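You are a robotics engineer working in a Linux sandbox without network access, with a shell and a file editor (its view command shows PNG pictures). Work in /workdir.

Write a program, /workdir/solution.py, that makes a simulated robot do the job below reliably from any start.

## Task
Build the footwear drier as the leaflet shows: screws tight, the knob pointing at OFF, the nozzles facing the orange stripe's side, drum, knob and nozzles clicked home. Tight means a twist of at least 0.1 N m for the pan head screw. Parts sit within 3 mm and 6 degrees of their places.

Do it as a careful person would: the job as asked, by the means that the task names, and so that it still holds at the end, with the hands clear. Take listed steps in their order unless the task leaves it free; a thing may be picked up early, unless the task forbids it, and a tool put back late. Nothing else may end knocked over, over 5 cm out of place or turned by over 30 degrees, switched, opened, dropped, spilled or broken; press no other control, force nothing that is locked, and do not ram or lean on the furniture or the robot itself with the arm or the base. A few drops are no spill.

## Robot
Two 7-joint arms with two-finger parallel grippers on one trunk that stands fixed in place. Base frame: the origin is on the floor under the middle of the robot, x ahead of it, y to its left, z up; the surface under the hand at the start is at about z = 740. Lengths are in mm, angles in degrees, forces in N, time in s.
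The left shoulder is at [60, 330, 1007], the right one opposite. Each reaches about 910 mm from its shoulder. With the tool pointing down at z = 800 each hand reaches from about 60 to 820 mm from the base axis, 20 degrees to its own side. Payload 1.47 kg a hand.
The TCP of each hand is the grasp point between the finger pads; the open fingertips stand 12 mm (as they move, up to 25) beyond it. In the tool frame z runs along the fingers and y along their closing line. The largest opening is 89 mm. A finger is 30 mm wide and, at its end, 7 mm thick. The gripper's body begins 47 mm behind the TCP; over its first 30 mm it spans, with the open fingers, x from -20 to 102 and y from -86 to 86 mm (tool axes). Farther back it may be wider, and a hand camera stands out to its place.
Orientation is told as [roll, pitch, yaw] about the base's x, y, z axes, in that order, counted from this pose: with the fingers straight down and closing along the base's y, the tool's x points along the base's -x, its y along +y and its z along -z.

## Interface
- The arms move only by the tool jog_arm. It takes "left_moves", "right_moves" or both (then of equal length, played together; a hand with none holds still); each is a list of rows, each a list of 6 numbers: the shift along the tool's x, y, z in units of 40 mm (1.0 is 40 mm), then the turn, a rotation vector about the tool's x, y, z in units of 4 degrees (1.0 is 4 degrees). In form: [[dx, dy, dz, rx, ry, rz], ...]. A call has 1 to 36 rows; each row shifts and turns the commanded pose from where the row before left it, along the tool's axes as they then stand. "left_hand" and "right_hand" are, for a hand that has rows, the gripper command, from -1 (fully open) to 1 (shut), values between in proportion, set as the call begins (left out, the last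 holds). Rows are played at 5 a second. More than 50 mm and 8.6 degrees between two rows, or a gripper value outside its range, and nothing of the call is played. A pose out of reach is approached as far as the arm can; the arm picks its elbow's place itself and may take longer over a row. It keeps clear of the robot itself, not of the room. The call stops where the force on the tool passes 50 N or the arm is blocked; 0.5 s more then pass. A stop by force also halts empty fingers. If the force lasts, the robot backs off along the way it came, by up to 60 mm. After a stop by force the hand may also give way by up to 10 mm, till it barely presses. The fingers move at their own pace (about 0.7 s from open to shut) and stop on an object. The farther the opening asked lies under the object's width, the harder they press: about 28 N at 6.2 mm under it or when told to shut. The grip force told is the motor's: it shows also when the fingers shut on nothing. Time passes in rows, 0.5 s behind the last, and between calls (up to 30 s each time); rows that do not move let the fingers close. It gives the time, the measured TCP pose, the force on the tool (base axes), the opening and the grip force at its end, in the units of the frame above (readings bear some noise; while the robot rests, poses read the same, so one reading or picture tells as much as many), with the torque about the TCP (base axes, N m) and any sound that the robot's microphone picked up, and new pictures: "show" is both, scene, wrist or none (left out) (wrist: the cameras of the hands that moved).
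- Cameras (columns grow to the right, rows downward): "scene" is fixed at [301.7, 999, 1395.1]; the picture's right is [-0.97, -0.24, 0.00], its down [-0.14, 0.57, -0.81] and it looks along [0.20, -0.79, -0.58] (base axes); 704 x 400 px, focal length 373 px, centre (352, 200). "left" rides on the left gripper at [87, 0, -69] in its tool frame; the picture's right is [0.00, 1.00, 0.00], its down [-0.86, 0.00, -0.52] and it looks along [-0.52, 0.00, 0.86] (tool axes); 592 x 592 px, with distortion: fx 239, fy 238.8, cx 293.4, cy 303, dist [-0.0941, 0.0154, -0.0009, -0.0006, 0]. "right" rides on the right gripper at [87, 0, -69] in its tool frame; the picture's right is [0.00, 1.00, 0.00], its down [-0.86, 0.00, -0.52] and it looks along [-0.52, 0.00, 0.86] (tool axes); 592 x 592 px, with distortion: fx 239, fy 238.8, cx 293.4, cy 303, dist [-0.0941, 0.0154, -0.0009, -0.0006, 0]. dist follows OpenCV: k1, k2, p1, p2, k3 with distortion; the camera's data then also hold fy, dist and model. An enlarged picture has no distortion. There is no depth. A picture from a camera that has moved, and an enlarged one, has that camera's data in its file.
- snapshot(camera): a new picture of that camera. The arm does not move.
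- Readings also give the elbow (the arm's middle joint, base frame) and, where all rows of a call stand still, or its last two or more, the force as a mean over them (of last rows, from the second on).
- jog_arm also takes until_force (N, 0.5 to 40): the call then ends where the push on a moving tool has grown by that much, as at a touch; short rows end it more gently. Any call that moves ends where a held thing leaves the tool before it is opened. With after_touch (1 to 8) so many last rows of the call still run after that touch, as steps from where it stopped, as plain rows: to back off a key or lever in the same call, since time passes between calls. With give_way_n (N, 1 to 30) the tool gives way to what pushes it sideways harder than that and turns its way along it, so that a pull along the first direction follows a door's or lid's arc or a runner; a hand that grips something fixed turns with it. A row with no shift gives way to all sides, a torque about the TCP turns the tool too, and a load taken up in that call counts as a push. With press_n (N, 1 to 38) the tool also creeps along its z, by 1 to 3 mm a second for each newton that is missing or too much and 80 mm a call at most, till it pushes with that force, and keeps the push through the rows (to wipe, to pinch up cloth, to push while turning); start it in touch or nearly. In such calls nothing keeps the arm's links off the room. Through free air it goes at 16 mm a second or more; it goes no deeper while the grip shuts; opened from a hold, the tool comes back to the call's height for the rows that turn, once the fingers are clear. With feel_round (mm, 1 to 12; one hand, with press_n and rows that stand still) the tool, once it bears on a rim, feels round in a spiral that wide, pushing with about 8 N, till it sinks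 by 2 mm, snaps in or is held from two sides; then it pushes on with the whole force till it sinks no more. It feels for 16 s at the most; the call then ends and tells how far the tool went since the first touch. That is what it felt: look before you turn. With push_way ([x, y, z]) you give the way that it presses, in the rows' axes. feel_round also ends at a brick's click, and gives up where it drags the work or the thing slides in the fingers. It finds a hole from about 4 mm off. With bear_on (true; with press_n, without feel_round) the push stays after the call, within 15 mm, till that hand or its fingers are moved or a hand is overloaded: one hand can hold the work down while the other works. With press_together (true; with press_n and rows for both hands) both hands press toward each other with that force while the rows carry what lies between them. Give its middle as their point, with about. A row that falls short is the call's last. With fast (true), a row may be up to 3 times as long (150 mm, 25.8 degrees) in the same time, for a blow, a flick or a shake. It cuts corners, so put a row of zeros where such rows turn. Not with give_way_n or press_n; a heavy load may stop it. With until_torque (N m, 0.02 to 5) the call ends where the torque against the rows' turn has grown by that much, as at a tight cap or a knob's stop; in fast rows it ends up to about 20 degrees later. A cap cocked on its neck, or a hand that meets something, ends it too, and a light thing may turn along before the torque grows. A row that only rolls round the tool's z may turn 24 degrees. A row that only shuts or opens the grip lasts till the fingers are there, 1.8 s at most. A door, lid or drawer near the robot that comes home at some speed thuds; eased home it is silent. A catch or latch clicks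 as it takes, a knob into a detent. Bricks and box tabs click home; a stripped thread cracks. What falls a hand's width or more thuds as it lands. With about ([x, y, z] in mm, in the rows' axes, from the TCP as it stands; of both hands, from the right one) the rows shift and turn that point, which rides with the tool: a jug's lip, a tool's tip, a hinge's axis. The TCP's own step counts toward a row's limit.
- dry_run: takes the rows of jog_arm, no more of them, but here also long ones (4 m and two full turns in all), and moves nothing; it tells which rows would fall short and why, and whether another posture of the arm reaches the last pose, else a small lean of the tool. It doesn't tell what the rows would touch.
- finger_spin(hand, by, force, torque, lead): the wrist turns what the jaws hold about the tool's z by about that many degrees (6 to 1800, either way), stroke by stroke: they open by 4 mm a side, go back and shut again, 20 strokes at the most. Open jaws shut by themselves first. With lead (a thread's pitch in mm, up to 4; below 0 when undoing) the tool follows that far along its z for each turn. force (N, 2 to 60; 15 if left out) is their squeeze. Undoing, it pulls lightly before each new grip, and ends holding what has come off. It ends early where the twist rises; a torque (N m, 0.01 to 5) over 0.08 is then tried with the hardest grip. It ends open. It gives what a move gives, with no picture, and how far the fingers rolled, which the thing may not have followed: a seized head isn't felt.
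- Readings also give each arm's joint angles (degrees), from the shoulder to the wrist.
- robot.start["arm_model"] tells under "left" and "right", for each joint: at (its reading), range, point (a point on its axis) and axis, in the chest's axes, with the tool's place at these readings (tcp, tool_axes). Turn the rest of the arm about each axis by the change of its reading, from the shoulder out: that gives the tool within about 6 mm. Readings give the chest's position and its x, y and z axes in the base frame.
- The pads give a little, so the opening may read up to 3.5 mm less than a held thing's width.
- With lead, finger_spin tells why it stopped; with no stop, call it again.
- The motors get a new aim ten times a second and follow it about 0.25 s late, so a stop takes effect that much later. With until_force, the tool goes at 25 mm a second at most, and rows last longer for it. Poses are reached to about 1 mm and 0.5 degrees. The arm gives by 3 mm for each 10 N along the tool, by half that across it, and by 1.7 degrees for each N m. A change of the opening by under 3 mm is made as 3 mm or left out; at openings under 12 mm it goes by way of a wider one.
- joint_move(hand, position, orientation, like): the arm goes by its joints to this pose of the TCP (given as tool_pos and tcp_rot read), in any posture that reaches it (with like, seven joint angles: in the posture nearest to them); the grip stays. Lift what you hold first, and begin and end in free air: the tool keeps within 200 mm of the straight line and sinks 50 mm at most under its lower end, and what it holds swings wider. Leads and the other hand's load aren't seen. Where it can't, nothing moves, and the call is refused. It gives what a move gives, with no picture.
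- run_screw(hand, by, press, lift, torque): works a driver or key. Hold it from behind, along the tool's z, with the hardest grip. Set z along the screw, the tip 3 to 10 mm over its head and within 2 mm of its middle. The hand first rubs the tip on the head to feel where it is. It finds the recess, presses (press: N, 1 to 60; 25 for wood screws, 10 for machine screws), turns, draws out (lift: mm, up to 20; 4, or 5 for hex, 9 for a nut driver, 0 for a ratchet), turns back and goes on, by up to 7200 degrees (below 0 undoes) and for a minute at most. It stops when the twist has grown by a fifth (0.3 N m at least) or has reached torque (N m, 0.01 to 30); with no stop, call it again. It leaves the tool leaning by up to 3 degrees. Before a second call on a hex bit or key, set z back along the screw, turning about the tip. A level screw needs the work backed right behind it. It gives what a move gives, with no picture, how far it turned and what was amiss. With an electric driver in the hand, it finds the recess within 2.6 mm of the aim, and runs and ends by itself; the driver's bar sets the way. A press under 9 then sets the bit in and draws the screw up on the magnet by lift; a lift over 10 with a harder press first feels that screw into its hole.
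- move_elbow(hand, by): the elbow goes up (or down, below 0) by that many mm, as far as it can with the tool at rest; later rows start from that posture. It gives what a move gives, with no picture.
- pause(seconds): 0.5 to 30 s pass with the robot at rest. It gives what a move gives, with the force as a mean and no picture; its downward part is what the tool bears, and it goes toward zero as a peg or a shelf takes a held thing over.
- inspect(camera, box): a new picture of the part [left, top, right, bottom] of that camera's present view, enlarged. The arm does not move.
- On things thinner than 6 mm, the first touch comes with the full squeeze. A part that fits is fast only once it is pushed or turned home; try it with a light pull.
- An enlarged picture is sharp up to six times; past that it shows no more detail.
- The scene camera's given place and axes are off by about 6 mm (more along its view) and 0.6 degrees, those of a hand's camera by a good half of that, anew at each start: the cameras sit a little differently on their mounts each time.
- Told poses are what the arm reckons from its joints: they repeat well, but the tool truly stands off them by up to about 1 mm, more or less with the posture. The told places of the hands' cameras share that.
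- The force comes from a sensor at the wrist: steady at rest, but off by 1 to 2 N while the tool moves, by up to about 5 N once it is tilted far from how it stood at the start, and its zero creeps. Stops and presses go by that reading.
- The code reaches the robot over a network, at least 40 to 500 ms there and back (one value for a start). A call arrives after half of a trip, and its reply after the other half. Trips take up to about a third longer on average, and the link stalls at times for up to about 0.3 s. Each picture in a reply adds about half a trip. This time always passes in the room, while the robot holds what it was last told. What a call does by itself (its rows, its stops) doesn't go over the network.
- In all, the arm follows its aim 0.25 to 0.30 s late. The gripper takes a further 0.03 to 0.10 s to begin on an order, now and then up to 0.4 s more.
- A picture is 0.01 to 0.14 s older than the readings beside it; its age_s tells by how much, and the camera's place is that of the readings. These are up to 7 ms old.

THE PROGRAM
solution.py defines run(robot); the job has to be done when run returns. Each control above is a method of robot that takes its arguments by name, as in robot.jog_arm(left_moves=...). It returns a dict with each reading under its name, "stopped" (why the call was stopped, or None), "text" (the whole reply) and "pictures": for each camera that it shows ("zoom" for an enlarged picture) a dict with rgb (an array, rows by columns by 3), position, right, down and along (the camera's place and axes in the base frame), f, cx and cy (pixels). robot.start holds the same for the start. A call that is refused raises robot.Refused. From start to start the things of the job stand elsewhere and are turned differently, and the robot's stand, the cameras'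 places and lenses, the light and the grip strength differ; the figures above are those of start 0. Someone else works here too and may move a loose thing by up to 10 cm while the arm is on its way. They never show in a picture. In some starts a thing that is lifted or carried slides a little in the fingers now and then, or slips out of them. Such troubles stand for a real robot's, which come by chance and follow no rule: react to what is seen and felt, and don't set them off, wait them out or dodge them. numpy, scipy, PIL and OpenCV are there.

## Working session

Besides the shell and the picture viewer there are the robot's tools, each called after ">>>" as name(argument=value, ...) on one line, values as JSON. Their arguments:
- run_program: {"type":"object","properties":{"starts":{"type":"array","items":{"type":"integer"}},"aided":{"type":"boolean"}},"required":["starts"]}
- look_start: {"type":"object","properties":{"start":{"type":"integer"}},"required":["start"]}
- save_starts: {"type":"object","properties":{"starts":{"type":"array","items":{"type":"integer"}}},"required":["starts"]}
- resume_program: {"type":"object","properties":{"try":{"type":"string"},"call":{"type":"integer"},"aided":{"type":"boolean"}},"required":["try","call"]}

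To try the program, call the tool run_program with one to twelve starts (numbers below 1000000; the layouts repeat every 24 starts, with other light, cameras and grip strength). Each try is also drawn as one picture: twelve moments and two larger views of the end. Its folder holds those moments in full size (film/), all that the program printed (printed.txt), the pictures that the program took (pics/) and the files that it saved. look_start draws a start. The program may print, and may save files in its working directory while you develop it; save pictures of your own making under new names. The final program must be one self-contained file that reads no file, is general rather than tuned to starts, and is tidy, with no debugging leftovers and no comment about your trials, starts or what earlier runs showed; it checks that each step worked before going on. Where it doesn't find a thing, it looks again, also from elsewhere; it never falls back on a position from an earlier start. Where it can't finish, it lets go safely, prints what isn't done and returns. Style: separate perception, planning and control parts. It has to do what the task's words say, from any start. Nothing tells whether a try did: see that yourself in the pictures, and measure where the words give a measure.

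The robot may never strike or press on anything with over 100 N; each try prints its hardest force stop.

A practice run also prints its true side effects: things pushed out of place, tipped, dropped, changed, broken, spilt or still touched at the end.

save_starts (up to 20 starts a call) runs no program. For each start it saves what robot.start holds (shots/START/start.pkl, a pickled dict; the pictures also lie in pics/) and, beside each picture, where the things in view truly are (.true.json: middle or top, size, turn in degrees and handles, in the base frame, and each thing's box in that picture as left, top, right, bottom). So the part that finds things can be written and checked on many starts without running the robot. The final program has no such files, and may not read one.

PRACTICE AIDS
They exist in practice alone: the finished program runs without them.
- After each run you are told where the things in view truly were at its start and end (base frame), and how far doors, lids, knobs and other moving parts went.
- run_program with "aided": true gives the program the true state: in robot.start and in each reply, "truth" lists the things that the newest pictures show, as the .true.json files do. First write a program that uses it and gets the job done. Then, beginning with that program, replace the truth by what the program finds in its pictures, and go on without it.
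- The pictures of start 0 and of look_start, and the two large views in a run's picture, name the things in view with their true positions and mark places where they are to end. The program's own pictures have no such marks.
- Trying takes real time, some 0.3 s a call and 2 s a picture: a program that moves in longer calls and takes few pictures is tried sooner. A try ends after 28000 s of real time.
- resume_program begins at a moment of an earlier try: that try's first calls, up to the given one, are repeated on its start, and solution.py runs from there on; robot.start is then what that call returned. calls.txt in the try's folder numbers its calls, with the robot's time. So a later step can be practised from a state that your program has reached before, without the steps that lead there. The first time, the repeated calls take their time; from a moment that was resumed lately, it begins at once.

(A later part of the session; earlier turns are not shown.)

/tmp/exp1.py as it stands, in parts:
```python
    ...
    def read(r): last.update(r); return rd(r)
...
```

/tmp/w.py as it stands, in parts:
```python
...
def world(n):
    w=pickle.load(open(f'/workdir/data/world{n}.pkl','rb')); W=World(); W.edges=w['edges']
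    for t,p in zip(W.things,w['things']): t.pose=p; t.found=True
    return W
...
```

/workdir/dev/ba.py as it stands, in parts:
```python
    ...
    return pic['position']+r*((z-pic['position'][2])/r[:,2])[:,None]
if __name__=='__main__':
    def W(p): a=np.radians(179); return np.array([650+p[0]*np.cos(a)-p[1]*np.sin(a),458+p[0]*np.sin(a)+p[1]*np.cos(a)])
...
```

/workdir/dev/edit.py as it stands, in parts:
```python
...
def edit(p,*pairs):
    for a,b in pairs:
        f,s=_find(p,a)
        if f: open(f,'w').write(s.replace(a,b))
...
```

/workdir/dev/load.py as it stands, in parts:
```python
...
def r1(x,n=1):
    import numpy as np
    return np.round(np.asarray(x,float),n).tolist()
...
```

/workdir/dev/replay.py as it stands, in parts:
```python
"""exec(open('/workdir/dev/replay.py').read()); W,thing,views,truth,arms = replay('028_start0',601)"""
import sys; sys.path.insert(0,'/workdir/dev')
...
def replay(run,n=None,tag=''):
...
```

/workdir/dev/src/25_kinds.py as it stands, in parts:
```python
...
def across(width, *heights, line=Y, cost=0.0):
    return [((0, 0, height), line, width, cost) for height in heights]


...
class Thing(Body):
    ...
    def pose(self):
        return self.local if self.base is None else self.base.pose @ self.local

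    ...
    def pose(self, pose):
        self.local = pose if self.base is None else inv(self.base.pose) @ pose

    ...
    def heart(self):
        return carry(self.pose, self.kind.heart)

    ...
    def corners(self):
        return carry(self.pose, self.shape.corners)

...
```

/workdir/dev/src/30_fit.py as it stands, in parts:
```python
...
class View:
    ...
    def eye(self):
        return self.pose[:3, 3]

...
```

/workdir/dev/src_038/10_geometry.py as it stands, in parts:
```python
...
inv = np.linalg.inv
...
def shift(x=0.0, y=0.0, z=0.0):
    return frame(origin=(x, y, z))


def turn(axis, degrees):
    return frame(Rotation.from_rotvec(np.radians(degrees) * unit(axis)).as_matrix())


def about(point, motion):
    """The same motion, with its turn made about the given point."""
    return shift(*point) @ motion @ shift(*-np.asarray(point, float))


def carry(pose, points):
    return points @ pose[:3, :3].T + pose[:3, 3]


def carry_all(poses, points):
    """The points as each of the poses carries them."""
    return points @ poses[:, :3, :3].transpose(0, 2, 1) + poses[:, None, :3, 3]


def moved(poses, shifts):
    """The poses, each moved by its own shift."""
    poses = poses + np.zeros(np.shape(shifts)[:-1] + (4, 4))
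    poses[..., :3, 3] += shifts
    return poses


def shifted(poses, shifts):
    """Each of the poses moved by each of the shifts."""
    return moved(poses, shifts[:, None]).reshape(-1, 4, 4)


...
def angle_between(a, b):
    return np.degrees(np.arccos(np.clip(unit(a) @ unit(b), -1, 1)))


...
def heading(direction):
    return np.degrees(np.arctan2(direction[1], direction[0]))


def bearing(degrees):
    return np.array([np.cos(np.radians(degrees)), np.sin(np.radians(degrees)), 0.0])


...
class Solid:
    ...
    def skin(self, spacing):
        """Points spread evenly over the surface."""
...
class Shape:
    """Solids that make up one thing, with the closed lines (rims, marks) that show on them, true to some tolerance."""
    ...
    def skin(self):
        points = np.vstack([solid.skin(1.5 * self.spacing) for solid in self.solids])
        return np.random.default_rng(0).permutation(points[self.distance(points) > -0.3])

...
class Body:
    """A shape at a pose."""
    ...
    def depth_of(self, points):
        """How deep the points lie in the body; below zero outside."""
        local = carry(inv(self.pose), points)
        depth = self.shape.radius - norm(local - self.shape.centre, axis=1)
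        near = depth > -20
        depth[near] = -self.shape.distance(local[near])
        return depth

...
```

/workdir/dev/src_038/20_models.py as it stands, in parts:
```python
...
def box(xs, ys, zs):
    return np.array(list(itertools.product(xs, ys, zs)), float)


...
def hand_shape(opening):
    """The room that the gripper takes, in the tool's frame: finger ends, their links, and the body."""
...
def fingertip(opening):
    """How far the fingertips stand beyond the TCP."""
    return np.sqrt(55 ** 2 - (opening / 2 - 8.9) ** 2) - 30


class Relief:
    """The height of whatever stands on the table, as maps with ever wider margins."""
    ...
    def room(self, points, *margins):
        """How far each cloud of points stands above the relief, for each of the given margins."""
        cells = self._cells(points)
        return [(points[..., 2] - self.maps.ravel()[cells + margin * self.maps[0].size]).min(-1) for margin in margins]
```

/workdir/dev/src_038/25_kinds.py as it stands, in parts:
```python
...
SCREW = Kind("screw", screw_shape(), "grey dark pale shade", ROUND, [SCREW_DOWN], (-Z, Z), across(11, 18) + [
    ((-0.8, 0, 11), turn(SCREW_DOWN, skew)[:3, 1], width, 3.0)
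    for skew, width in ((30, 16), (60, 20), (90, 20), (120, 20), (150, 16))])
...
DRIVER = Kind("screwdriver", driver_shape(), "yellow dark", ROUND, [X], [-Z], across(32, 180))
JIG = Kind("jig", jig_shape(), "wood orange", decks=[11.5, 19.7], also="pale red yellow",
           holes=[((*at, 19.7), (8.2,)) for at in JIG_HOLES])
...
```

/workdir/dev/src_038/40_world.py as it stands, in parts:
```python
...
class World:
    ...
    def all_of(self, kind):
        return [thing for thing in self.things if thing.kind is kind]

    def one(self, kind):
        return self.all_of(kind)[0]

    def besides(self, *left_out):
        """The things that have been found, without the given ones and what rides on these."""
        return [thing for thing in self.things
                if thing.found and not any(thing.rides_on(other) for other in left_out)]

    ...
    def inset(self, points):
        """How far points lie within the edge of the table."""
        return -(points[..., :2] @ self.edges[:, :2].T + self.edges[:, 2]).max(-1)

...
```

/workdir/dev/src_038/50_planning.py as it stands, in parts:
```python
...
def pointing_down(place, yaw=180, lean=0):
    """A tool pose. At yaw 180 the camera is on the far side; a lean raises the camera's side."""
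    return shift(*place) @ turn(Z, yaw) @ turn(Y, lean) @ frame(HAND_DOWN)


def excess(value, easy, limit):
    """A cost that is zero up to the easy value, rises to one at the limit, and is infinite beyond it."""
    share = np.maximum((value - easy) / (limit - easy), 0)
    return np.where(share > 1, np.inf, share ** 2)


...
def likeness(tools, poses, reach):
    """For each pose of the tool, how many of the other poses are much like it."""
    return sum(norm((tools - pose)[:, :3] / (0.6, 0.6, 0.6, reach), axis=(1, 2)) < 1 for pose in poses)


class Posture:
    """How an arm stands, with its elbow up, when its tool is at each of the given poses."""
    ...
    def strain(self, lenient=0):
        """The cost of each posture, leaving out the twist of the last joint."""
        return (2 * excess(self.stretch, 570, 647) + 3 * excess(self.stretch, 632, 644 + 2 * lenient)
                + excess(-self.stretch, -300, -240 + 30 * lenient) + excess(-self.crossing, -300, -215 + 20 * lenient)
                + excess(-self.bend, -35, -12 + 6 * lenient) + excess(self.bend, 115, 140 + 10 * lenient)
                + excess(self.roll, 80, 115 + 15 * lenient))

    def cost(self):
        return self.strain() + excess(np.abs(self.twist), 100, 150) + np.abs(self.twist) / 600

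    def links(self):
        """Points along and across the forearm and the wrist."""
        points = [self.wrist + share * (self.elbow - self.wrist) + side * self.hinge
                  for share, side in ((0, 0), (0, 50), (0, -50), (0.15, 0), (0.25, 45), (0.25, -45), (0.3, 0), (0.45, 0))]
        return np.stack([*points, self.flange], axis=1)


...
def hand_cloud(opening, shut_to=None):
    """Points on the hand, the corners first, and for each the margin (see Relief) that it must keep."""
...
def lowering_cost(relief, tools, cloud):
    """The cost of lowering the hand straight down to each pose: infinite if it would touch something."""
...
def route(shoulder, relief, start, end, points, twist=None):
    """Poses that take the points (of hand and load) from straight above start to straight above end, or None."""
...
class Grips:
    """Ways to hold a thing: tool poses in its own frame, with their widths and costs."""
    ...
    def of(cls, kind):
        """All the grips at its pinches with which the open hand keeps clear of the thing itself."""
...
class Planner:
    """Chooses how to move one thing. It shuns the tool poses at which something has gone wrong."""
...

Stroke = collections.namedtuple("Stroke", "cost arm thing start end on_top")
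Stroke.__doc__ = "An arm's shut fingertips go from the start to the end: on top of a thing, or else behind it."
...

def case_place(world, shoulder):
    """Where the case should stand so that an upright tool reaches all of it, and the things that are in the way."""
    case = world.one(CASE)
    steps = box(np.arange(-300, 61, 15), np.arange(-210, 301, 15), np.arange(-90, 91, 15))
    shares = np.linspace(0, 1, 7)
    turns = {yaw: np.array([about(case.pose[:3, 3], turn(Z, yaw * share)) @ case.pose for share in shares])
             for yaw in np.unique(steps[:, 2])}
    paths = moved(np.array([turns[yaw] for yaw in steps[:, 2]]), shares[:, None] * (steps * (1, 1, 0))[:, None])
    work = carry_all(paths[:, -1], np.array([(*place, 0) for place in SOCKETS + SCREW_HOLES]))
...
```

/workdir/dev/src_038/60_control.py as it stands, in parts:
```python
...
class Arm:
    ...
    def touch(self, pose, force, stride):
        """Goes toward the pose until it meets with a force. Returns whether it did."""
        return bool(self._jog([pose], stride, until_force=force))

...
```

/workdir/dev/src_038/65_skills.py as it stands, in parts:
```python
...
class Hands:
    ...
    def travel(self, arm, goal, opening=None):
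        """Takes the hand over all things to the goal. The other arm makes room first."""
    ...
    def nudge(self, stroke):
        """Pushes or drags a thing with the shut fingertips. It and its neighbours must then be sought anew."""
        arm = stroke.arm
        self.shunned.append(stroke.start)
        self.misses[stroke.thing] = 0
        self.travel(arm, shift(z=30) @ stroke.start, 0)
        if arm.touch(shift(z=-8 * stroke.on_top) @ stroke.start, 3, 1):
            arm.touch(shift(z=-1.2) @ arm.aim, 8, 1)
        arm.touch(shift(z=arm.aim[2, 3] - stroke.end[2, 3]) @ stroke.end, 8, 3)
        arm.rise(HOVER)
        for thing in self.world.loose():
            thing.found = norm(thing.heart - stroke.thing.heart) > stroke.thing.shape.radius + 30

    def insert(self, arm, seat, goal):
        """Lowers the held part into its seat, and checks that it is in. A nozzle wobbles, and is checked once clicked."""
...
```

```bash
cd /workdir; grep -n -E "NUDGE|GRASP pan|GRASP screw|locate screw|TROUBLE|plan NONE|STEP 1[0-3]" runs/034_start18/log.txt | cut -c1-220 | head -50; cat dev/sheet.py; ls runs/039_start210/pics | wc -l
```

```text
9: 117.6 #44   locate screw 0.68 at [520.0, 601.0, 745.0] d[1.0, 0.6, 1.1, 4.1, -0.0, -0.0] ERR[-0.5, 0.4, 0.5] tilt 79/79 
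12: 128.8 #50   locate screw 0.69 at [422.0, 543.0, 757.0] d[-1.0, 2.0, 0.8, -4.2, -0.0, 0.0] ERR[-1.6, 2.0, 0.1] tilt 79/79 
180: 564.6 #302 STEP 10 install screw cpu 61 rss 310
181: 564.6 #302  plan NONE screw 
183: 564.6 #302 GRASP screw l c14.5 w20 lean 0/0 tw 48/0 [522.0, 601.0, 766.0]->[573.0, 635.0, 766.0] 
185: 582.0 #308   locate screw 0.78 at [521.0, 600.0, 745.0] d[0.8, -0.9, 0.0, 2.5, -0.0, -0.0] ERR[-0.7, -1.6, 0.5] tilt 79/79 
195: 608.6 #324 GRASP screw l c6.9 w11 lean 56/22 tw -135/55 [563.0, 651.0, 768.0]->[582.0, 284.0, 828.0] FINAL
196: 617.7 #328   locate screw 0.76 at [573.0, 639.0, 745.0] d[0.8, 2.6, -0.0, -0.3, -0.0, 0.0] ERR[-1.0, 1.4, 0.5] tilt 79/79 
211: 654.5 #350 STEP 11 install screw cpu 65 rss 310
212: 654.5 #350  plan NONE screw 
213: 654.5 #350  plan NONE screw 
214: 654.5 #350  plan NONE screw 
215: 654.5 #350  plan NONE screw 
216: 654.5 #350  plan NONE screw 
217: 654.5 #350  plan NONE screw 
218: 654.5 #350  plan NONE screw 
219: 654.5 #350  plan NONE screw 
220: 654.5 #350  plan NONE screw 
221: 654.5 #350 NUDGE screw l c3.6 [422.0, 543.0, 757.0] [414.0, 545.0, 785.0] [399.0, 571.0, 785.0]
228: 693.4 #362   locate screw 0.65 at [422.0, 544.0, 757.0] d[0.3, 0.9, -0.0, -0.7, -0.0, 0.0] ERR[-1.3, 1.9, 0.1] tilt 79/79 
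229: 693.4 #362  plan NONE screw 
230: 693.4 #362  plan NONE screw 
231: 693.4 #362  plan NONE screw 
232: 693.4 #362  plan NONE screw 
233: 693.4 #362  plan NONE screw 
234: 693.4 #362  plan NONE screw 
235: 693.4 #362  plan NONE screw 
236: 693.4 #362  plan NONE screw 
237: 693.4 #362  plan NONE screw 
238: 693.4 #362 NUDGE screw l c4.5 [422.0, 544.0, 757.0] [414.0, 546.0, 787.0] [399.0, 572.0, 787.0]
239: 699.5 #363 TROUBLE the left hand has no way to its goal
248: 706.4 #370  plan NONE screw 
249: 706.4 #370  plan NONE screw 
250: 706.4 #370  plan NONE screw 
251: 706.4 #370  plan NONE screw 
252: 706.4 #370  plan NONE screw 
253: 706.4 #370  plan NONE screw 
254: 706.4 #370  plan NONE screw 
255: 706.4 #370  plan NONE screw 
256: 706.4 #370  plan NONE screw 
257: 706.4 #370 NUDGE screw l c4.6 [422.0, 544.0, 757.0] [414.0, 546.0, 786.0] [399.0, 572.0, 786.0]
264: 749.8 #382   locate screw 0.61 at [422.0, 542.0, 757.0] d[-0.3, -1.5, 0.0, 1.2, -0.0, -0.0] ERR[-1.6, -0.6, 0.1] tilt 79/79 
265: 761.1 #387   locate screw 0.59 at [425.0, 542.0, 757.0] d[2.8, -0.3, 0.1, 0.1, -0.0, -0.0] ERR[1.2, -0.9, 0.2] tilt 79/79 
266: 761.1 #387  plan NONE screw 
267: 761.1 #387  plan NONE screw 
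268: 761.1 #387  plan NONE screw 
269: 761.1 #387  plan NONE screw 
270: 761.1 #387  plan NONE screw 
271: 761.1 #387  plan NONE screw 
272: 761.1 #387  plan NONE screw 
"""sheet.py RUN first last [step] [size]: pictures of a run by their numbers, as one sheet"""
import sys,glob,cv2,numpy as np,os
run=sys.argv[1]; a,b=int(sys.argv[2]),int(sys.argv[3]); step=int(sys.argv[4]) if len(sys.argv)>4 else 1; S=int(sys.argv[5]) if len(sys.argv)>5 else 266
num=lambda f:int(os.path.basename(f).split('_')[0])
fs=[f for f in sorted(glob.glob('/workdir/runs/%s/pics/*%s.png'%(run,os.environ.get('K',''))),key=num) if a<=num(f)<=b][::step]
ims=[cv2.putText(cv2.resize(cv2.imread(f),(S,S),interpolation=cv2.INTER_AREA),os.path.basename(f)[:-4],(4,14),0,0.45,(0,0,255),1) for f in fs]
n=1600//S; ims+=[np.zeros_like(ims[0])]*(-len(ims)%n); print(len(fs))
cv2.imwrite('/tmp/v.png',np.vstack([np.hstack(ims[i:i+n]) for i in range(0,len(ims),n)]))
332
```

```bash
cd /workdir; cat > /tmp/t51.py <<'E'
exec(open('/workdir/dev/replay.py').read())
W,_,_,truth,arms=replay('034_start18',350,'step11'); J=W.job
def top(W,extra=(),c=(450,520),S=5,name='/tmp/top.png',R=90):
    im=np.full((2*R*S,2*R*S,3),255,np.uint8)
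    px=lambda p:np.c_[(c[1]-p[:,1]+R)*S,(c[0]-p[:,0]+R)*S].astype(np.int32)
    for b,col in [(t,(0,0,0)) for t in W.besides()]+list(extra):
        for s in b.shape.solids: cv2.polylines(im,[cv2.convexHull(px(carry(b.pose,s.corners)))],True,col,1)
    cv2.imwrite(name,im); return im
if __name__=='__main__':
    jig=W.one(JIG); print(r1(jig.pose[:3,3]),heading(jig.pose[:3,0]))
    for s in W.all_of(SCREW): print(s.base, r1(carry(inv(jig.pose),s.heart)), r1(inv(jig.pose)[:3,:3]@s.pose[:3,2],2))
    for t in W.besides(): print(t.kind.name,r1(t.heart,0))
    top(W,R=160,S=3)
E
python3 /tmp/t51.py; ls runs/039_start210/pics | sort -n | tail -130 | tr '\n' ' '
```

```text
[445.6, 496.7, 740.1] 14.271765859717739
<__main__.Thing object at 0x7fd35b643890> [69.5, -256.7, 60.8] [0.0, -0.0, 1.0]
None [-11.5, 50.7, 16.5] [0.95, -0.24, 0.19]
leaflet [888.0, 314.0, 876.0]
case [550.0, 173.0, 760.0]
plate [550.0, 173.0, 800.0]
rack [829.0, -99.0, 748.0]
jig [447.0, 505.0, 760.0]
screwdriver [464.0, 535.0, 897.0]
long pipe [827.0, -132.0, 830.0]
long pipe [821.0, -196.0, 830.0]
short pipe [750.0, 39.0, 790.0]
short pipe [512.0, -287.0, 790.0]
nozzle [550.0, -215.0, 756.0]
nozzle [697.0, -268.0, 756.0]
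nozzle [660.0, -1.0, 756.0]
nozzle [551.0, -106.0, 756.0]
heater [532.0, 117.0, 768.0]
heater [565.0, 229.0, 768.0]
filter [607.0, 156.0, 769.0]
timer [503.0, 186.0, 767.0]
drum [560.0, 169.0, 778.0]
pod [758.0, 253.0, 753.0]
motor [560.0, 170.0, 759.0]
knob [411.0, 378.0, 750.0]
screw [576.0, 265.0, 801.0]
screw [422.0, 543.0, 757.0]
444_zoom.json 444_zoom.png 448_left.json 448_left.png 449_zoom.json 449_zoom.png 453_left.json 453_left.png 456_left.json 456_left.png 459_left.json 459_left.png 462_left.json 462_left.png 466_left.json 466_left.png 469_left.json 469_left.png 474_right.json 474_right.png 479_right.json 479_right.png 482_right.json 482_right.png 485_right.json 485_right.png 488_right.json 488_right.png 489_zoom.json 489_zoom.png 490_zoom.json 490_zoom.png 491_zoom.json 491_zoom.png 497_left.json 497_left.png 498_zoom.json 498_zoom.png 503_left.json 503_left.png 504_zoom.json 504_zoom.png 505_zoom.json 505_zoom.png 506_zoom.json 506_zoom.png 510_left.json 510_left.png 511_zoom.json 511_zoom.png 515_left.json 515_left.png 516_zoom.json 516_zoom.png 517_zoom.json 517_zoom.png 518_zoom.json 518_zoom.png 522_left.json 522_left.png 523_zoom.json 523_zoom.png 526_left.json 526_left.png 530_left.json 530_left.png 533_left.json 533_left.png 536_left.json 536_left.png 539_left.json 539_left.png 542_left.json 542_left.png 547_right.json 547_right.png 551_right.json 551_right.png 554_right.json 554_right.png 558_right.json 558_right.png 562_right.json 562_right.png 563_zoom.json 563_zoom.png 564_zoom.json 564_zoom.png 565_zoom.json 565_zoom.png 571_left.json 571_left.png 572_zoom.json 572_zoom.png 576_left.json 576_left.png 577_zoom.json 577_zoom.png 578_zoom.json 578_zoom.png 579_zoom.json 579_zoom.png 583_left.json 583_left.png 584_zoom.json 584_zoom.png 589_left.json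 589_left.png 590_zoom.json 590_zoom.png 591_zoom.json 591_zoom.png 592_zoom.json 592_zoom.png 596_left.json 596_left.png 597_zoom.json 597_zoom.png 601_left.json 601_left.png 602_zoom.json 602_zoom.png 603_zoom.json 603_zoom.png 604_zoom.json 604_zoom.png 608_left.json 608_left.png 609_zoom.json 609_zoom.png 
```

View /tmp/top.png

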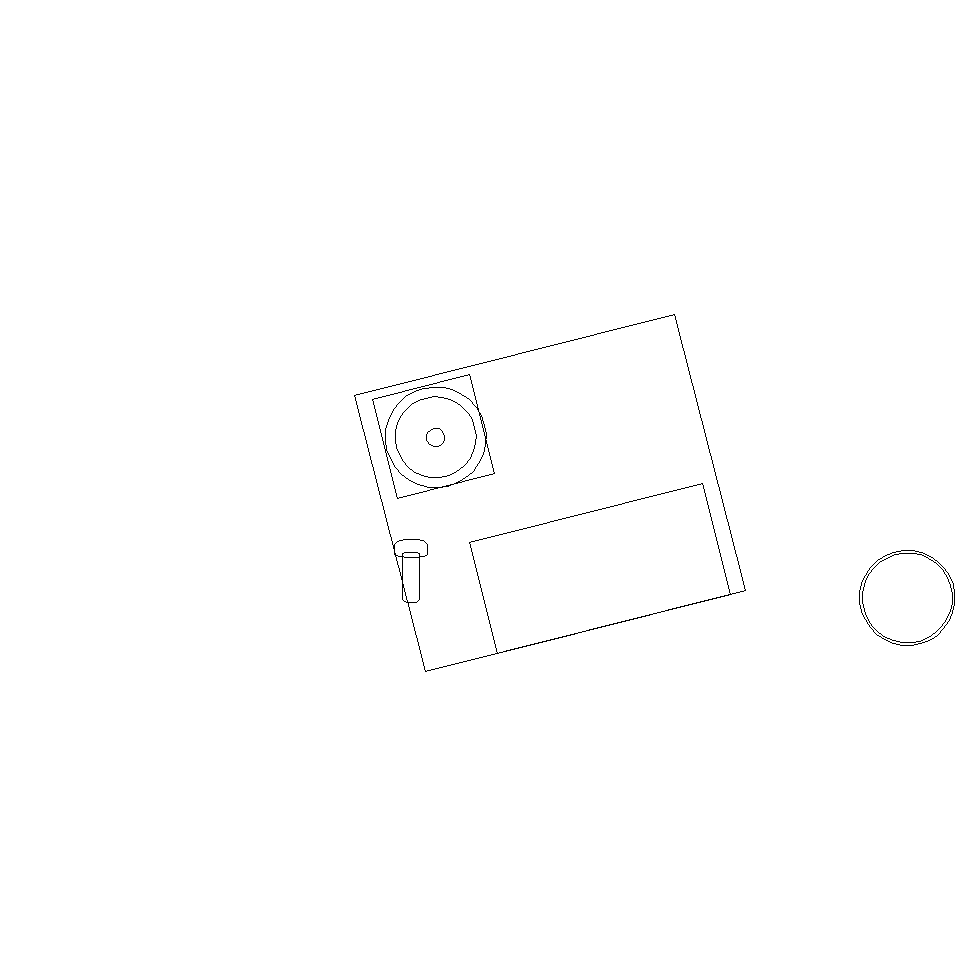

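```bash
cd /workdir; cat > /tmp/t52.py <<'E'
exec(open('/workdir/dev/replay.py').read())
W,_,_,truth,arms=replay('034_start18',350,'step11'); J=W.job; H=J.hands
jig=W.one(JIG); s=[x for x in W.all_of(SCREW) if x.base is None][0]; drv=W.one(DRIVER); p0=s.pose.copy()
seat=[x for x in W.seats if x.kind is SCREW and not x.is_filled][0]
base=list(SCREW.pinches)
def grips(extra):
    k=copy.copy(SCREW); k.pinches=base+extra; return Grips.of(k)
G={'head':grips([]),'shank':grips(across(11,9,4,cost=2.0))}
print({k:len(g.poses) for k,g in G.items()})
def test(pose):
    s.pose=pose; out=[]
    for ign in ((),(drv,)):
        for k,g in G.items():
            P=Planner(W,s,arms[:1],(),grips=g,ignored=ign); out.append(P.picks[arms[0]].min())
    return out
t=time.time(); print('start',r1(test(p0)),time.time()-t)
h=carry(p0,SCREW.heart)
for dy in (122+180,122):
    p=about(h,turn(Z,dy-heading(p0[:3,2])))@p0; p=moved(p,np.r_[428,542,0]-carry(p,SCREW.shape.centre)*(1,1,0)); print(dy,r1(test(p)))
rng=np.random.default_rng(1); res=[]
while len(res)<120:
    loc=np.r_[rng.uniform(-65,70),rng.uniform(-20,80),0]; p=about(h,turn(Z,rng.uniform(0,360)))@p0
    p=moved(p,(carry(jig.pose,loc)-h)*(1,1,0)); on=abs(loc[0])<45 and abs(loc[1])<52
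    if not on: p=shift(z=-11.5)@p
    if jig.depth_of(carry(p,SCREW.shape.skin[:200])).max()>0.7: continue
    res.append([on,*test(p)])
res=np.array(res)
for on in (1,0): r=res[res[:,0]==on]; print('on',on,len(r),np.isfinite(r[:,1:]).mean(0).round(2))
E
timeout 570 python3 /tmp/t52.py
```

```text
{'head': 3072, 'shank': 4096}
start [inf, inf, inf, inf] 0.24231576919555664
302 [inf, inf, inf, inf]
122 [4.2, 4.2, 3.0, 3.0]
on 1 35 [0.23 0.26 0.31 0.31]
on 0 85 [0.44 0.46 0.62 0.69]
```

```bash
cd /workdir; sed -n '221,228p;257,264p' runs/034_start18/log.txt | cut -c1-200; grep -n -E "NUDGE|GRASP screw|locate screw|TROUBLE|STEP 1[2]" runs/034_start18/log.txt | tail -n +14| cut -c1-220 | head -30; awk '$1>=351 && $1<=358' runs/034_start18/calls.log | cut -c1-260; grep -c NUDGE runs/03*/log.txt | grep -v ':0'
```

```text
 654.5 #350 NUDGE screw l c3.6 [422.0, 543.0, 757.0] [414.0, 545.0, 785.0] [399.0, 571.0, 785.0]
 669.4 #352    . l jog_ until=12 [413.9, 546.0, 815.0] F [-0.4, 0.4, 0.5] o 0.0   
 673.8 #353    . l jog_ until=3 [414.1, 545.6, 796.6] F [0.1, 0.4, 0.4] o 0.0   
 678.2 #354    . l jog_ until=3 [414.0, 545.9, 783.0] F [-0.3, 0.6, 1.0] o 0.0 TOUCH  
 679.2 #355    . l jog_ until=8 [414.0, 546.3, 782.8] F [-0.4, 0.8, 2.6] o 0.0   
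 681.8 #356    . l jog_ until=8 [398.5, 570.1, 781.3] F [0.0, 0.5, 0.2] o 0.0   
 683.2 #357 EXAMINE screw [422.0, 543.0, 757.0]
 693.4 #362   locate screw 0.65 at [422.0, 544.0, 757.0] d[0.3, 0.9, -0.0, -0.7, -0.0, 0.0] ERR[-1.3, 1.9, 0.1] tilt 79/79 
 706.4 #370 NUDGE screw l c4.6 [422.0, 544.0, 757.0] [414.0, 546.0, 786.0] [399.0, 572.0, 786.0]
 725.6 #372    . l jog_ until=12 [413.5, 545.5, 814.3] F [-0.1, 0.5, 0.2] o 0.0   
 730.0 #373    . l jog_ until=3 [413.5, 546.3, 797.6] F [-0.1, 0.4, 0.3] o 0.0   
 734.2 #374    . l jog_ until=3 [413.7, 546.0, 782.5] F [-0.4, 0.5, 0.4] o 0.0 TOUCH  
 735.2 #375    . l jog_ until=8 [413.8, 546.2, 782.4] F [-0.7, 0.2, 2.8] o 0.0   
 737.9 #376    . l jog_ until=8 [399.0, 571.6, 781.4] F [-0.2, 0.5, 0.1] o 0.0   
 739.2 #377 EXAMINE screw [422.0, 544.0, 757.0]
 749.8 #382   locate screw 0.61 at [422.0, 542.0, 757.0] d[-0.3, -1.5, 0.0, 1.2, -0.0, -0.0] ERR[-1.6, -0.6, 0.1] tilt 79/79 
275: 761.1 #387 NUDGE screw l c5.3 [425.0, 542.0, 757.0] [416.0, 544.0, 787.0] [396.0, 579.0, 787.0]
276: 770.1 #388 TROUBLE the left hand has no way to its goal
294: 776.1 #394 NUDGE screw l c5.5 [425.0, 542.0, 757.0] [416.0, 544.0, 788.0] [396.0, 579.0, 788.0]
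302: 820.2 #406   locate screw 0.75 at [423.0, 558.0, 745.0] d[-0.8, 13.8, -11.8, -41.5, -3.1, -0.3] ERR[-0.7, -0.1, 0.5] tilt 79/79 
312: 820.2 #406 NUDGE screw l c2.2 [423.0, 558.0, 745.0] [416.0, 563.0, 777.0] [406.0, 622.0, 777.0]
320: 863.6 #418   locate screw 0.77 at [422.0, 558.0, 745.0] d[-1.0, 0.4, -0.0, 1.2, -0.0, -0.0] ERR[-1.7, 0.3, 0.5] tilt 79/79 
330: 863.6 #418 NUDGE screw l c2.2 [422.0, 558.0, 745.0] [422.0, 559.0, 782.0] [412.0, 618.0, 782.0]
338: 916.4 #433   locate screw 0.78 at [419.0, 563.0, 745.0] d[-3.7, 5.1, 0.0, 3.2, -0.0, -0.0] ERR[-1.3, 0.5, 0.5] tilt 79/79 
348: 916.4 #433 NUDGE screw l c1.8 [419.0, 563.0, 745.0] [414.0, 559.0, 782.0] [403.0, 618.0, 782.0]
356: 968.3 #449   locate screw 0.79 at [419.0, 563.0, 745.0] d[-0.0, 0.1, -0.0, 0.0, -0.0, -0.0] ERR[-1.3, 0.6, 0.4] tilt 79/79 
366: 968.3 #449 NUDGE screw l c1.9 [419.0, 563.0, 745.0] [417.0, 572.0, 777.0] [407.0, 631.0, 777.0]
374:1009.6 #462   locate screw 0.69 at [416.0, 566.0, 745.0] d[-3.5, 3.7, 0.0, 17.0, -0.5, -0.0] ERR[-0.9, -0.7, 0.5] tilt 79/79 
376:1009.6 #462 GRASP screw l c19.3 w20 lean 33/4 tw 35/0 [413.0, 568.0, 770.0]->[547.0, 648.0, 768.0] 
380:1032.0 #471   locate screw 0.87 at [417.0, 565.0, 745.0] d[1.7, -0.7, 0.1, 0.9, -0.0, -0.0] ERR[0.9, -1.4, 0.5] tilt 79/79 
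391:1063.6 #488 GRASP screw l c6.9 w11 lean 56/22 tw 136/-53 [565.0, 637.0, 768.0]->[516.0, 64.0, 828.0] FINAL
392:1073.0 #492   locate screw 0.83 at [558.0, 652.0, 745.0] d[2.4, -0.4, -0.0, -0.4, 0.2, 0.0] ERR[0.1, -1.2, 0.5] tilt 79/79 
407:1113.4 #513 STEP 12 tighten screw cpu 96 rss 310
408:1113.4 #513 GRASP screwdriver l c0.0 w32 lean 0/0 tw 2/5 [465.0, 536.0, 932.0]->[577.0, 267.0, 994.0] FINAL
439:1355.7 #560 GRASP screwdriver l c0.0 w32 lean 0/0 tw 1/-3 [466.0, 534.0, 931.0]->[522.0, 83.0, 994.0] FINAL
351 661.3 jog_arm l {'left_moves': 16, 'left_hand': 1.0} [413.6, 546.2, 1000.0] [32.1, -0.2, -105.2] [0.0, 0.5, 0.0] 0.0 [-35.8, -24.1, -6.3, 142.6, 33.2, 48.1, 13.2] [-1.9, 292.1, 1296.0] None None ["left joints allow a turn about the tool's z of: [260.0, -17
352 669.4 jog_arm l {'left_moves': 14, 'until_force': 12} [413.9, 546.0, 815.0] [32.0, -0.2, -105.2] [-0.4, 0.4, 0.5] 0.0 [-26.0, 0.9, -10.9, 148.9, 70.9, 26.5, -26.1] [106.0, 363.0, 1298.9] None None ["left joints allow a turn about the tool's z of: [140.0, -
353 673.8 jog_arm l {'left_moves': 19, 'until_force': 3} [414.1, 545.6, 796.6] [32.0, -0.2, -105.2] [0.1, 0.4, 0.4] 0.0 [-25.9, 4.6, -10.5, 147.9, 76.8, 26.1, -31.9] [123.1, 371.2, 1295.1] None None ["left joints allow a turn about the tool's z of: [140.0, -20
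354 678.2 jog_arm l {'left_moves': 19, 'until_force': 3} [414.0, 545.9, 783.0] [32.0, -0.2, -105.2] [-0.3, 0.6, 1.0] 0.0 [-26.1, 7.4, -10.2, 146.9, 81.0, 26.1, -36.2] [135.9, 378.0, 1291.1] stopped in row 19 (left hand): the force on the tool changed by as muc
355 679.2 jog_arm l {'left_moves': 2, 'until_force': 8} [414.0, 546.3, 782.8] [32.0, -0.1, -105.2] [-0.4, 0.8, 2.6] 0.0 [-26.1, 7.5, -10.2, 146.9, 81.2, 26.2, -36.5] [135.9, 378.0, 1291.1] None None ["left joints allow a turn about the tool's z of: [130.0, -21
356 681.8 jog_arm l {'left_moves': 10, 'until_force': 8} [398.5, 570.1, 781.3] [32.0, -0.2, -104.7] [0.0, 0.5, 0.2] 0.0 [-28.7, 8.3, -12.8, 146.1, 78.2, 28.5, -37.4] [136.1, 385.1, 1290.0] None None ["left joints allow a turn about the tool's z of: [130.0, -21
357 683.2 jog_arm l {'left_moves': 3} [398.4, 570.3, 851.4] [32.0, -0.1, -104.7] [-0.3, 0.6, 0.1] 0.0 [-28.8, -5.3, -14.2, 149.1, 57.1, 30.8, -16.7] [74.0, 353.1, 1303.0] None None ["left joints allow a turn about the tool's z of: [160.0, -190.0]"]
358 684.7 jog_arm l {'left_moves': 4} [398.4, 569.9, 959.7] [31.9, -0.1, -104.7] [-0.2, 0.5, 0.0] 0.0 [-34.0, -20.0, -11.7, 145.0, 35.3, 43.6, 6.1] [11.0, 310.1, 1300.1] None None ["left joints allow a turn about the tool's z of: [250.0, -180.0]"]
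runs/032_start12/log.txt:1
runs/032_start15/log.txt:1
runs/034_start14/log.txt:1
runs/034_start18/log.txt:9
runs/035_start17/log.txt:1
```

```bash
cd /workdir; K=zoom python3 dev/sheet.py 039_start210 340 445 1 320
```

```text
14
```

View /tmp/v.png

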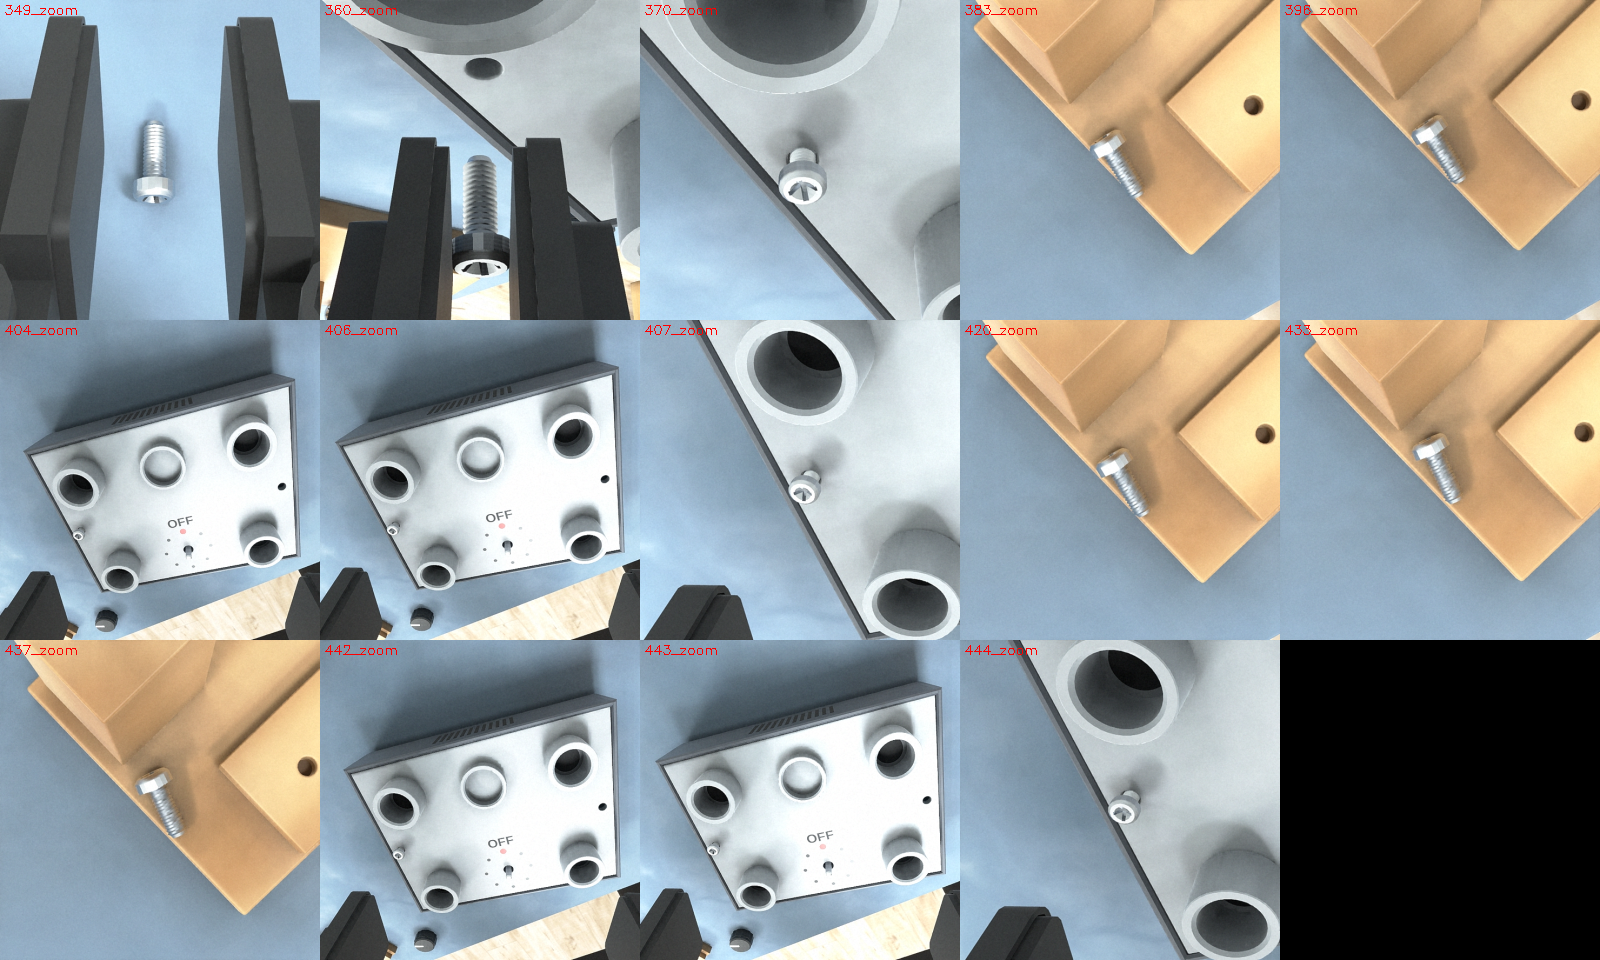

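```bash
cd /workdir; cat > /tmp/e3.py <<'E'
import sys; sys.path.insert(0,'/workdir/dev'); from edit import *
cut('50','Stroke = collections.namedtuple','def case_place','''Stroke = collections.namedtuple("Stroke", "cost arm thing opening start end on_top")
Stroke.__doc__ = "An arm's fingertip goes from the start to the end: on top of a thing, or else behind it."


@functools.cache
def on_fingertips(opening):
    """Poses of the hand, upright and leaning, with its lowest spot at the origin: on either finger, or on both if shut."""
    leans = [np.eye(4), *(turn(bearing(way), lean) for way in range(0, 360, 45) for lean in (15, 30, 42))]
    poses = np.array([lean @ pointing_down((0, 0, 0), yaw) for lean in leans for yaw in range(0, 360, 45)])
    tips = [(opening / 2 + 1, opening / 2 + 6), (-opening / 2 - 1, -opening / 2 - 6)] if opening else [(-5, 5)]
    ends = np.array([carry_all(poses, box((-14, 14), tip, (fingertip(opening),))) for tip in tips])
    low = ends[..., 2] < ends[..., 2].min((0, 2))[:, None] + 1
    return np.array([moved(poses[pose], -ends[tip, pose, low[tip, pose]].mean(0)) for tip, pose in np.argwhere(low.any(2))])


def stroke_starts(thing, relief, way, opening):
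    """Poses from which a stroke can go that way, how far each is behind the thing's heart, and their costs."""
    heights, (points, margins) = thing.skin()[:, 2], hand_cloud(opening)
    steps, tips = np.linspace(0, thing.shape.radius + 20, 14), turn(Z, heading(way)) @ on_fingertips(opening)
    tools, backs = shifted(tips, thing.heart - np.outer(steps, way)), np.repeat(steps, len(tips))
    lifts = np.concatenate([1 - relief.room(carry_all(part, points), margins)[0]
                            for part in np.array_split(np.float32(tools), len(steps))])
    spot = thing.heart[2] + lifts
    costs = np.where(backs == 0, 4 + excess(spot - heights.max(), 3, 6) + 0.5 * opening,
                     4 * excess((spot - heights.min()) / np.ptp(heights), 0.3, 0.8) + backs / 100 + opening / 100)
    return moved(tools, lifts[:, None] * Z), backs, costs + 3 * (1 + tools[:, 2, 2])


def plan_stroke(world, thing, arms, shunned):
    """A stroke that brings a thing, which no grip fits, to more open ground: a push from behind, or a drag from above."""
    around, everything = Relief(world.besides(thing)), Relief(world.besides())
    skin, strokes = thing.skin()[:300], []
    for way, opening in itertools.product(map(bearing, range(0, 360, 20)), (0, 30)):
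        tools, backs, costs = stroke_starts(thing, everything, way, opening)
        costs += likeness(tools, shunned, 30)
        run_up = np.maximum(backs - ((thing.heart - skin) @ way).max(), 0)
        for length in range(10, 61, 10):
            slid, ends = skin + length * way, moved(tools, np.outer(length + run_up, way))
            if around.room(slid, 0)[0] < -3 or world.inset(slid).min() < 30:
                break
            some = np.flatnonzero(np.isfinite(costs))
            costs[some] += lowering_cost(around, moved(ends[some], 0.5 * Z), hand_cloud(opening)) / 10
            crowded = np.mean(around.room(slid[:, None], Relief.WIDE)[0] < -20)
            for arm in arms if len(some) else ():
                posture = Posture(arm.shoulder, tools[some])
                totals = costs[some] + 3 * crowded - length / 30 + posture.cost() + Posture(arm.shoulder, ends[some]).strain()
                totals[around.room(posture.links(), Relief.FOREARM)[0] < 0] = np.inf
                best = some[totals.argmin()]
                strokes.append(Stroke(totals.min(), arm, thing, opening, tools[best], ends[best], backs[best] == 0))
    for stroke in sorted(strokes, key=lambda stroke: stroke.cost):
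        arm, points = stroke.arm, hand_cloud(stroke.opening)[0][::3]
        if stroke.cost < np.inf and route(arm.shoulder, everything, arm.parking, stroke.start, points) is not None:
            return stroke
    return None


''')
edit('65',('''        """Pushes or drags a thing with the shut fingertips. It and its neighbours must then be sought anew."""''','''        """Pushes or drags a thing with a fingertip. It and its neighbours must then be sought anew."""'''),
('''        self.travel(arm, shift(z=30) @ stroke.start, 0)
        if arm.touch(shift(z=-8 * stroke.on_top) @ stroke.start, 3, 1):
            arm.touch(shift(z=-1.2) @ arm.aim, 8, 1)
''','''        self.travel(arm, shift(z=30) @ stroke.start, stroke.opening)
        if arm.touch(shift(z=-8 * stroke.on_top) @ stroke.start, 3, 1):
            arm.touch(shift(z=-1.2 if stroke.on_top else 0.8) @ arm.aim, 8, 1)
'''))
E
python3 /tmp/e3.py; cat > /tmp/t53.py <<'E'
exec(open('/tmp/t51.py').read().split("if __name__")[0])
H=J.hands
jig=W.one(JIG); s=[x for x in W.all_of(SCREW) if x.base is None][0]; drv=W.one(DRIVER); p0=s.pose.copy()
h=carry(p0,SCREW.heart); ims=[]
def at(x,y,z,yaw):
    p=about(h,turn(Z,yaw-heading(p0[:3,2])))@p0; return shift(z=z)@moved(p,np.r_[x,y,0]-carry(p,SCREW.shape.centre)*(1,1,0))
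for p in (p0,at(428,542,0,heading(p0[:3,2])),at(428,542,0,302),at(423,558,-11.5,0),at(419,563,-11.5,0),at(445,560,-11.5,10)):
    s.pose=p; t=time.time(); k=plan_stroke(W,s,arms,[])
    if k is None: print('none'); ims.append(top(W,c=(430,545),R=70,S=4)); continue
    pts=carry(k.start,hand_cloud(k.opening)[0]); low=pts[pts[:,2].argmin()]
    print('c%.1f'%k.cost,'open',k.opening,'top',k.on_top,'lean %.0f'%angle_between(k.start[:3,2],-Z),'low %.1f'%(low[2]-s.corners()[:,2].min()),r1(k.end[:3,3]-k.start[:3,3],0),'%.1fs'%(time.time()-t))
    f=Shape(hand_shape(k.opening).solids[:4])
    im=top(W,[(Body(f,k.start),(0,0,255)),(Body(f,k.end),(0,160,0))],c=(430,545),R=70,S=4)
    for q in pts[pts[:,2]<s.corners()[:,2].min()+7]: cv2.circle(im,(int((545-q[1]+70)*4),int((430-q[0]+70)*4)),3,(255,0,0),-1)
    ims.append(im)
cv2.imwrite('/tmp/v.png',np.vstack([np.hstack(ims[:3]),np.hstack(ims[3:])]))
E
python3 /tmp/t53.py
```

```text
c-0.1 open 0 top False lean 42 low 4.2 [12.0, 69.0, 0.0] 2.1s
none
c3.8 open 0 top False lean 42 low 1.0 [13.0, -11.0, 0.0] 1.7s
c2.9 open 0 top True lean 30 low 12.2 [-10.0, 59.0, 0.0] 1.8s
c0.9 open 0 top False lean 42 low 5.6 [31.0, 53.0, 0.0] 1.9s
none
```

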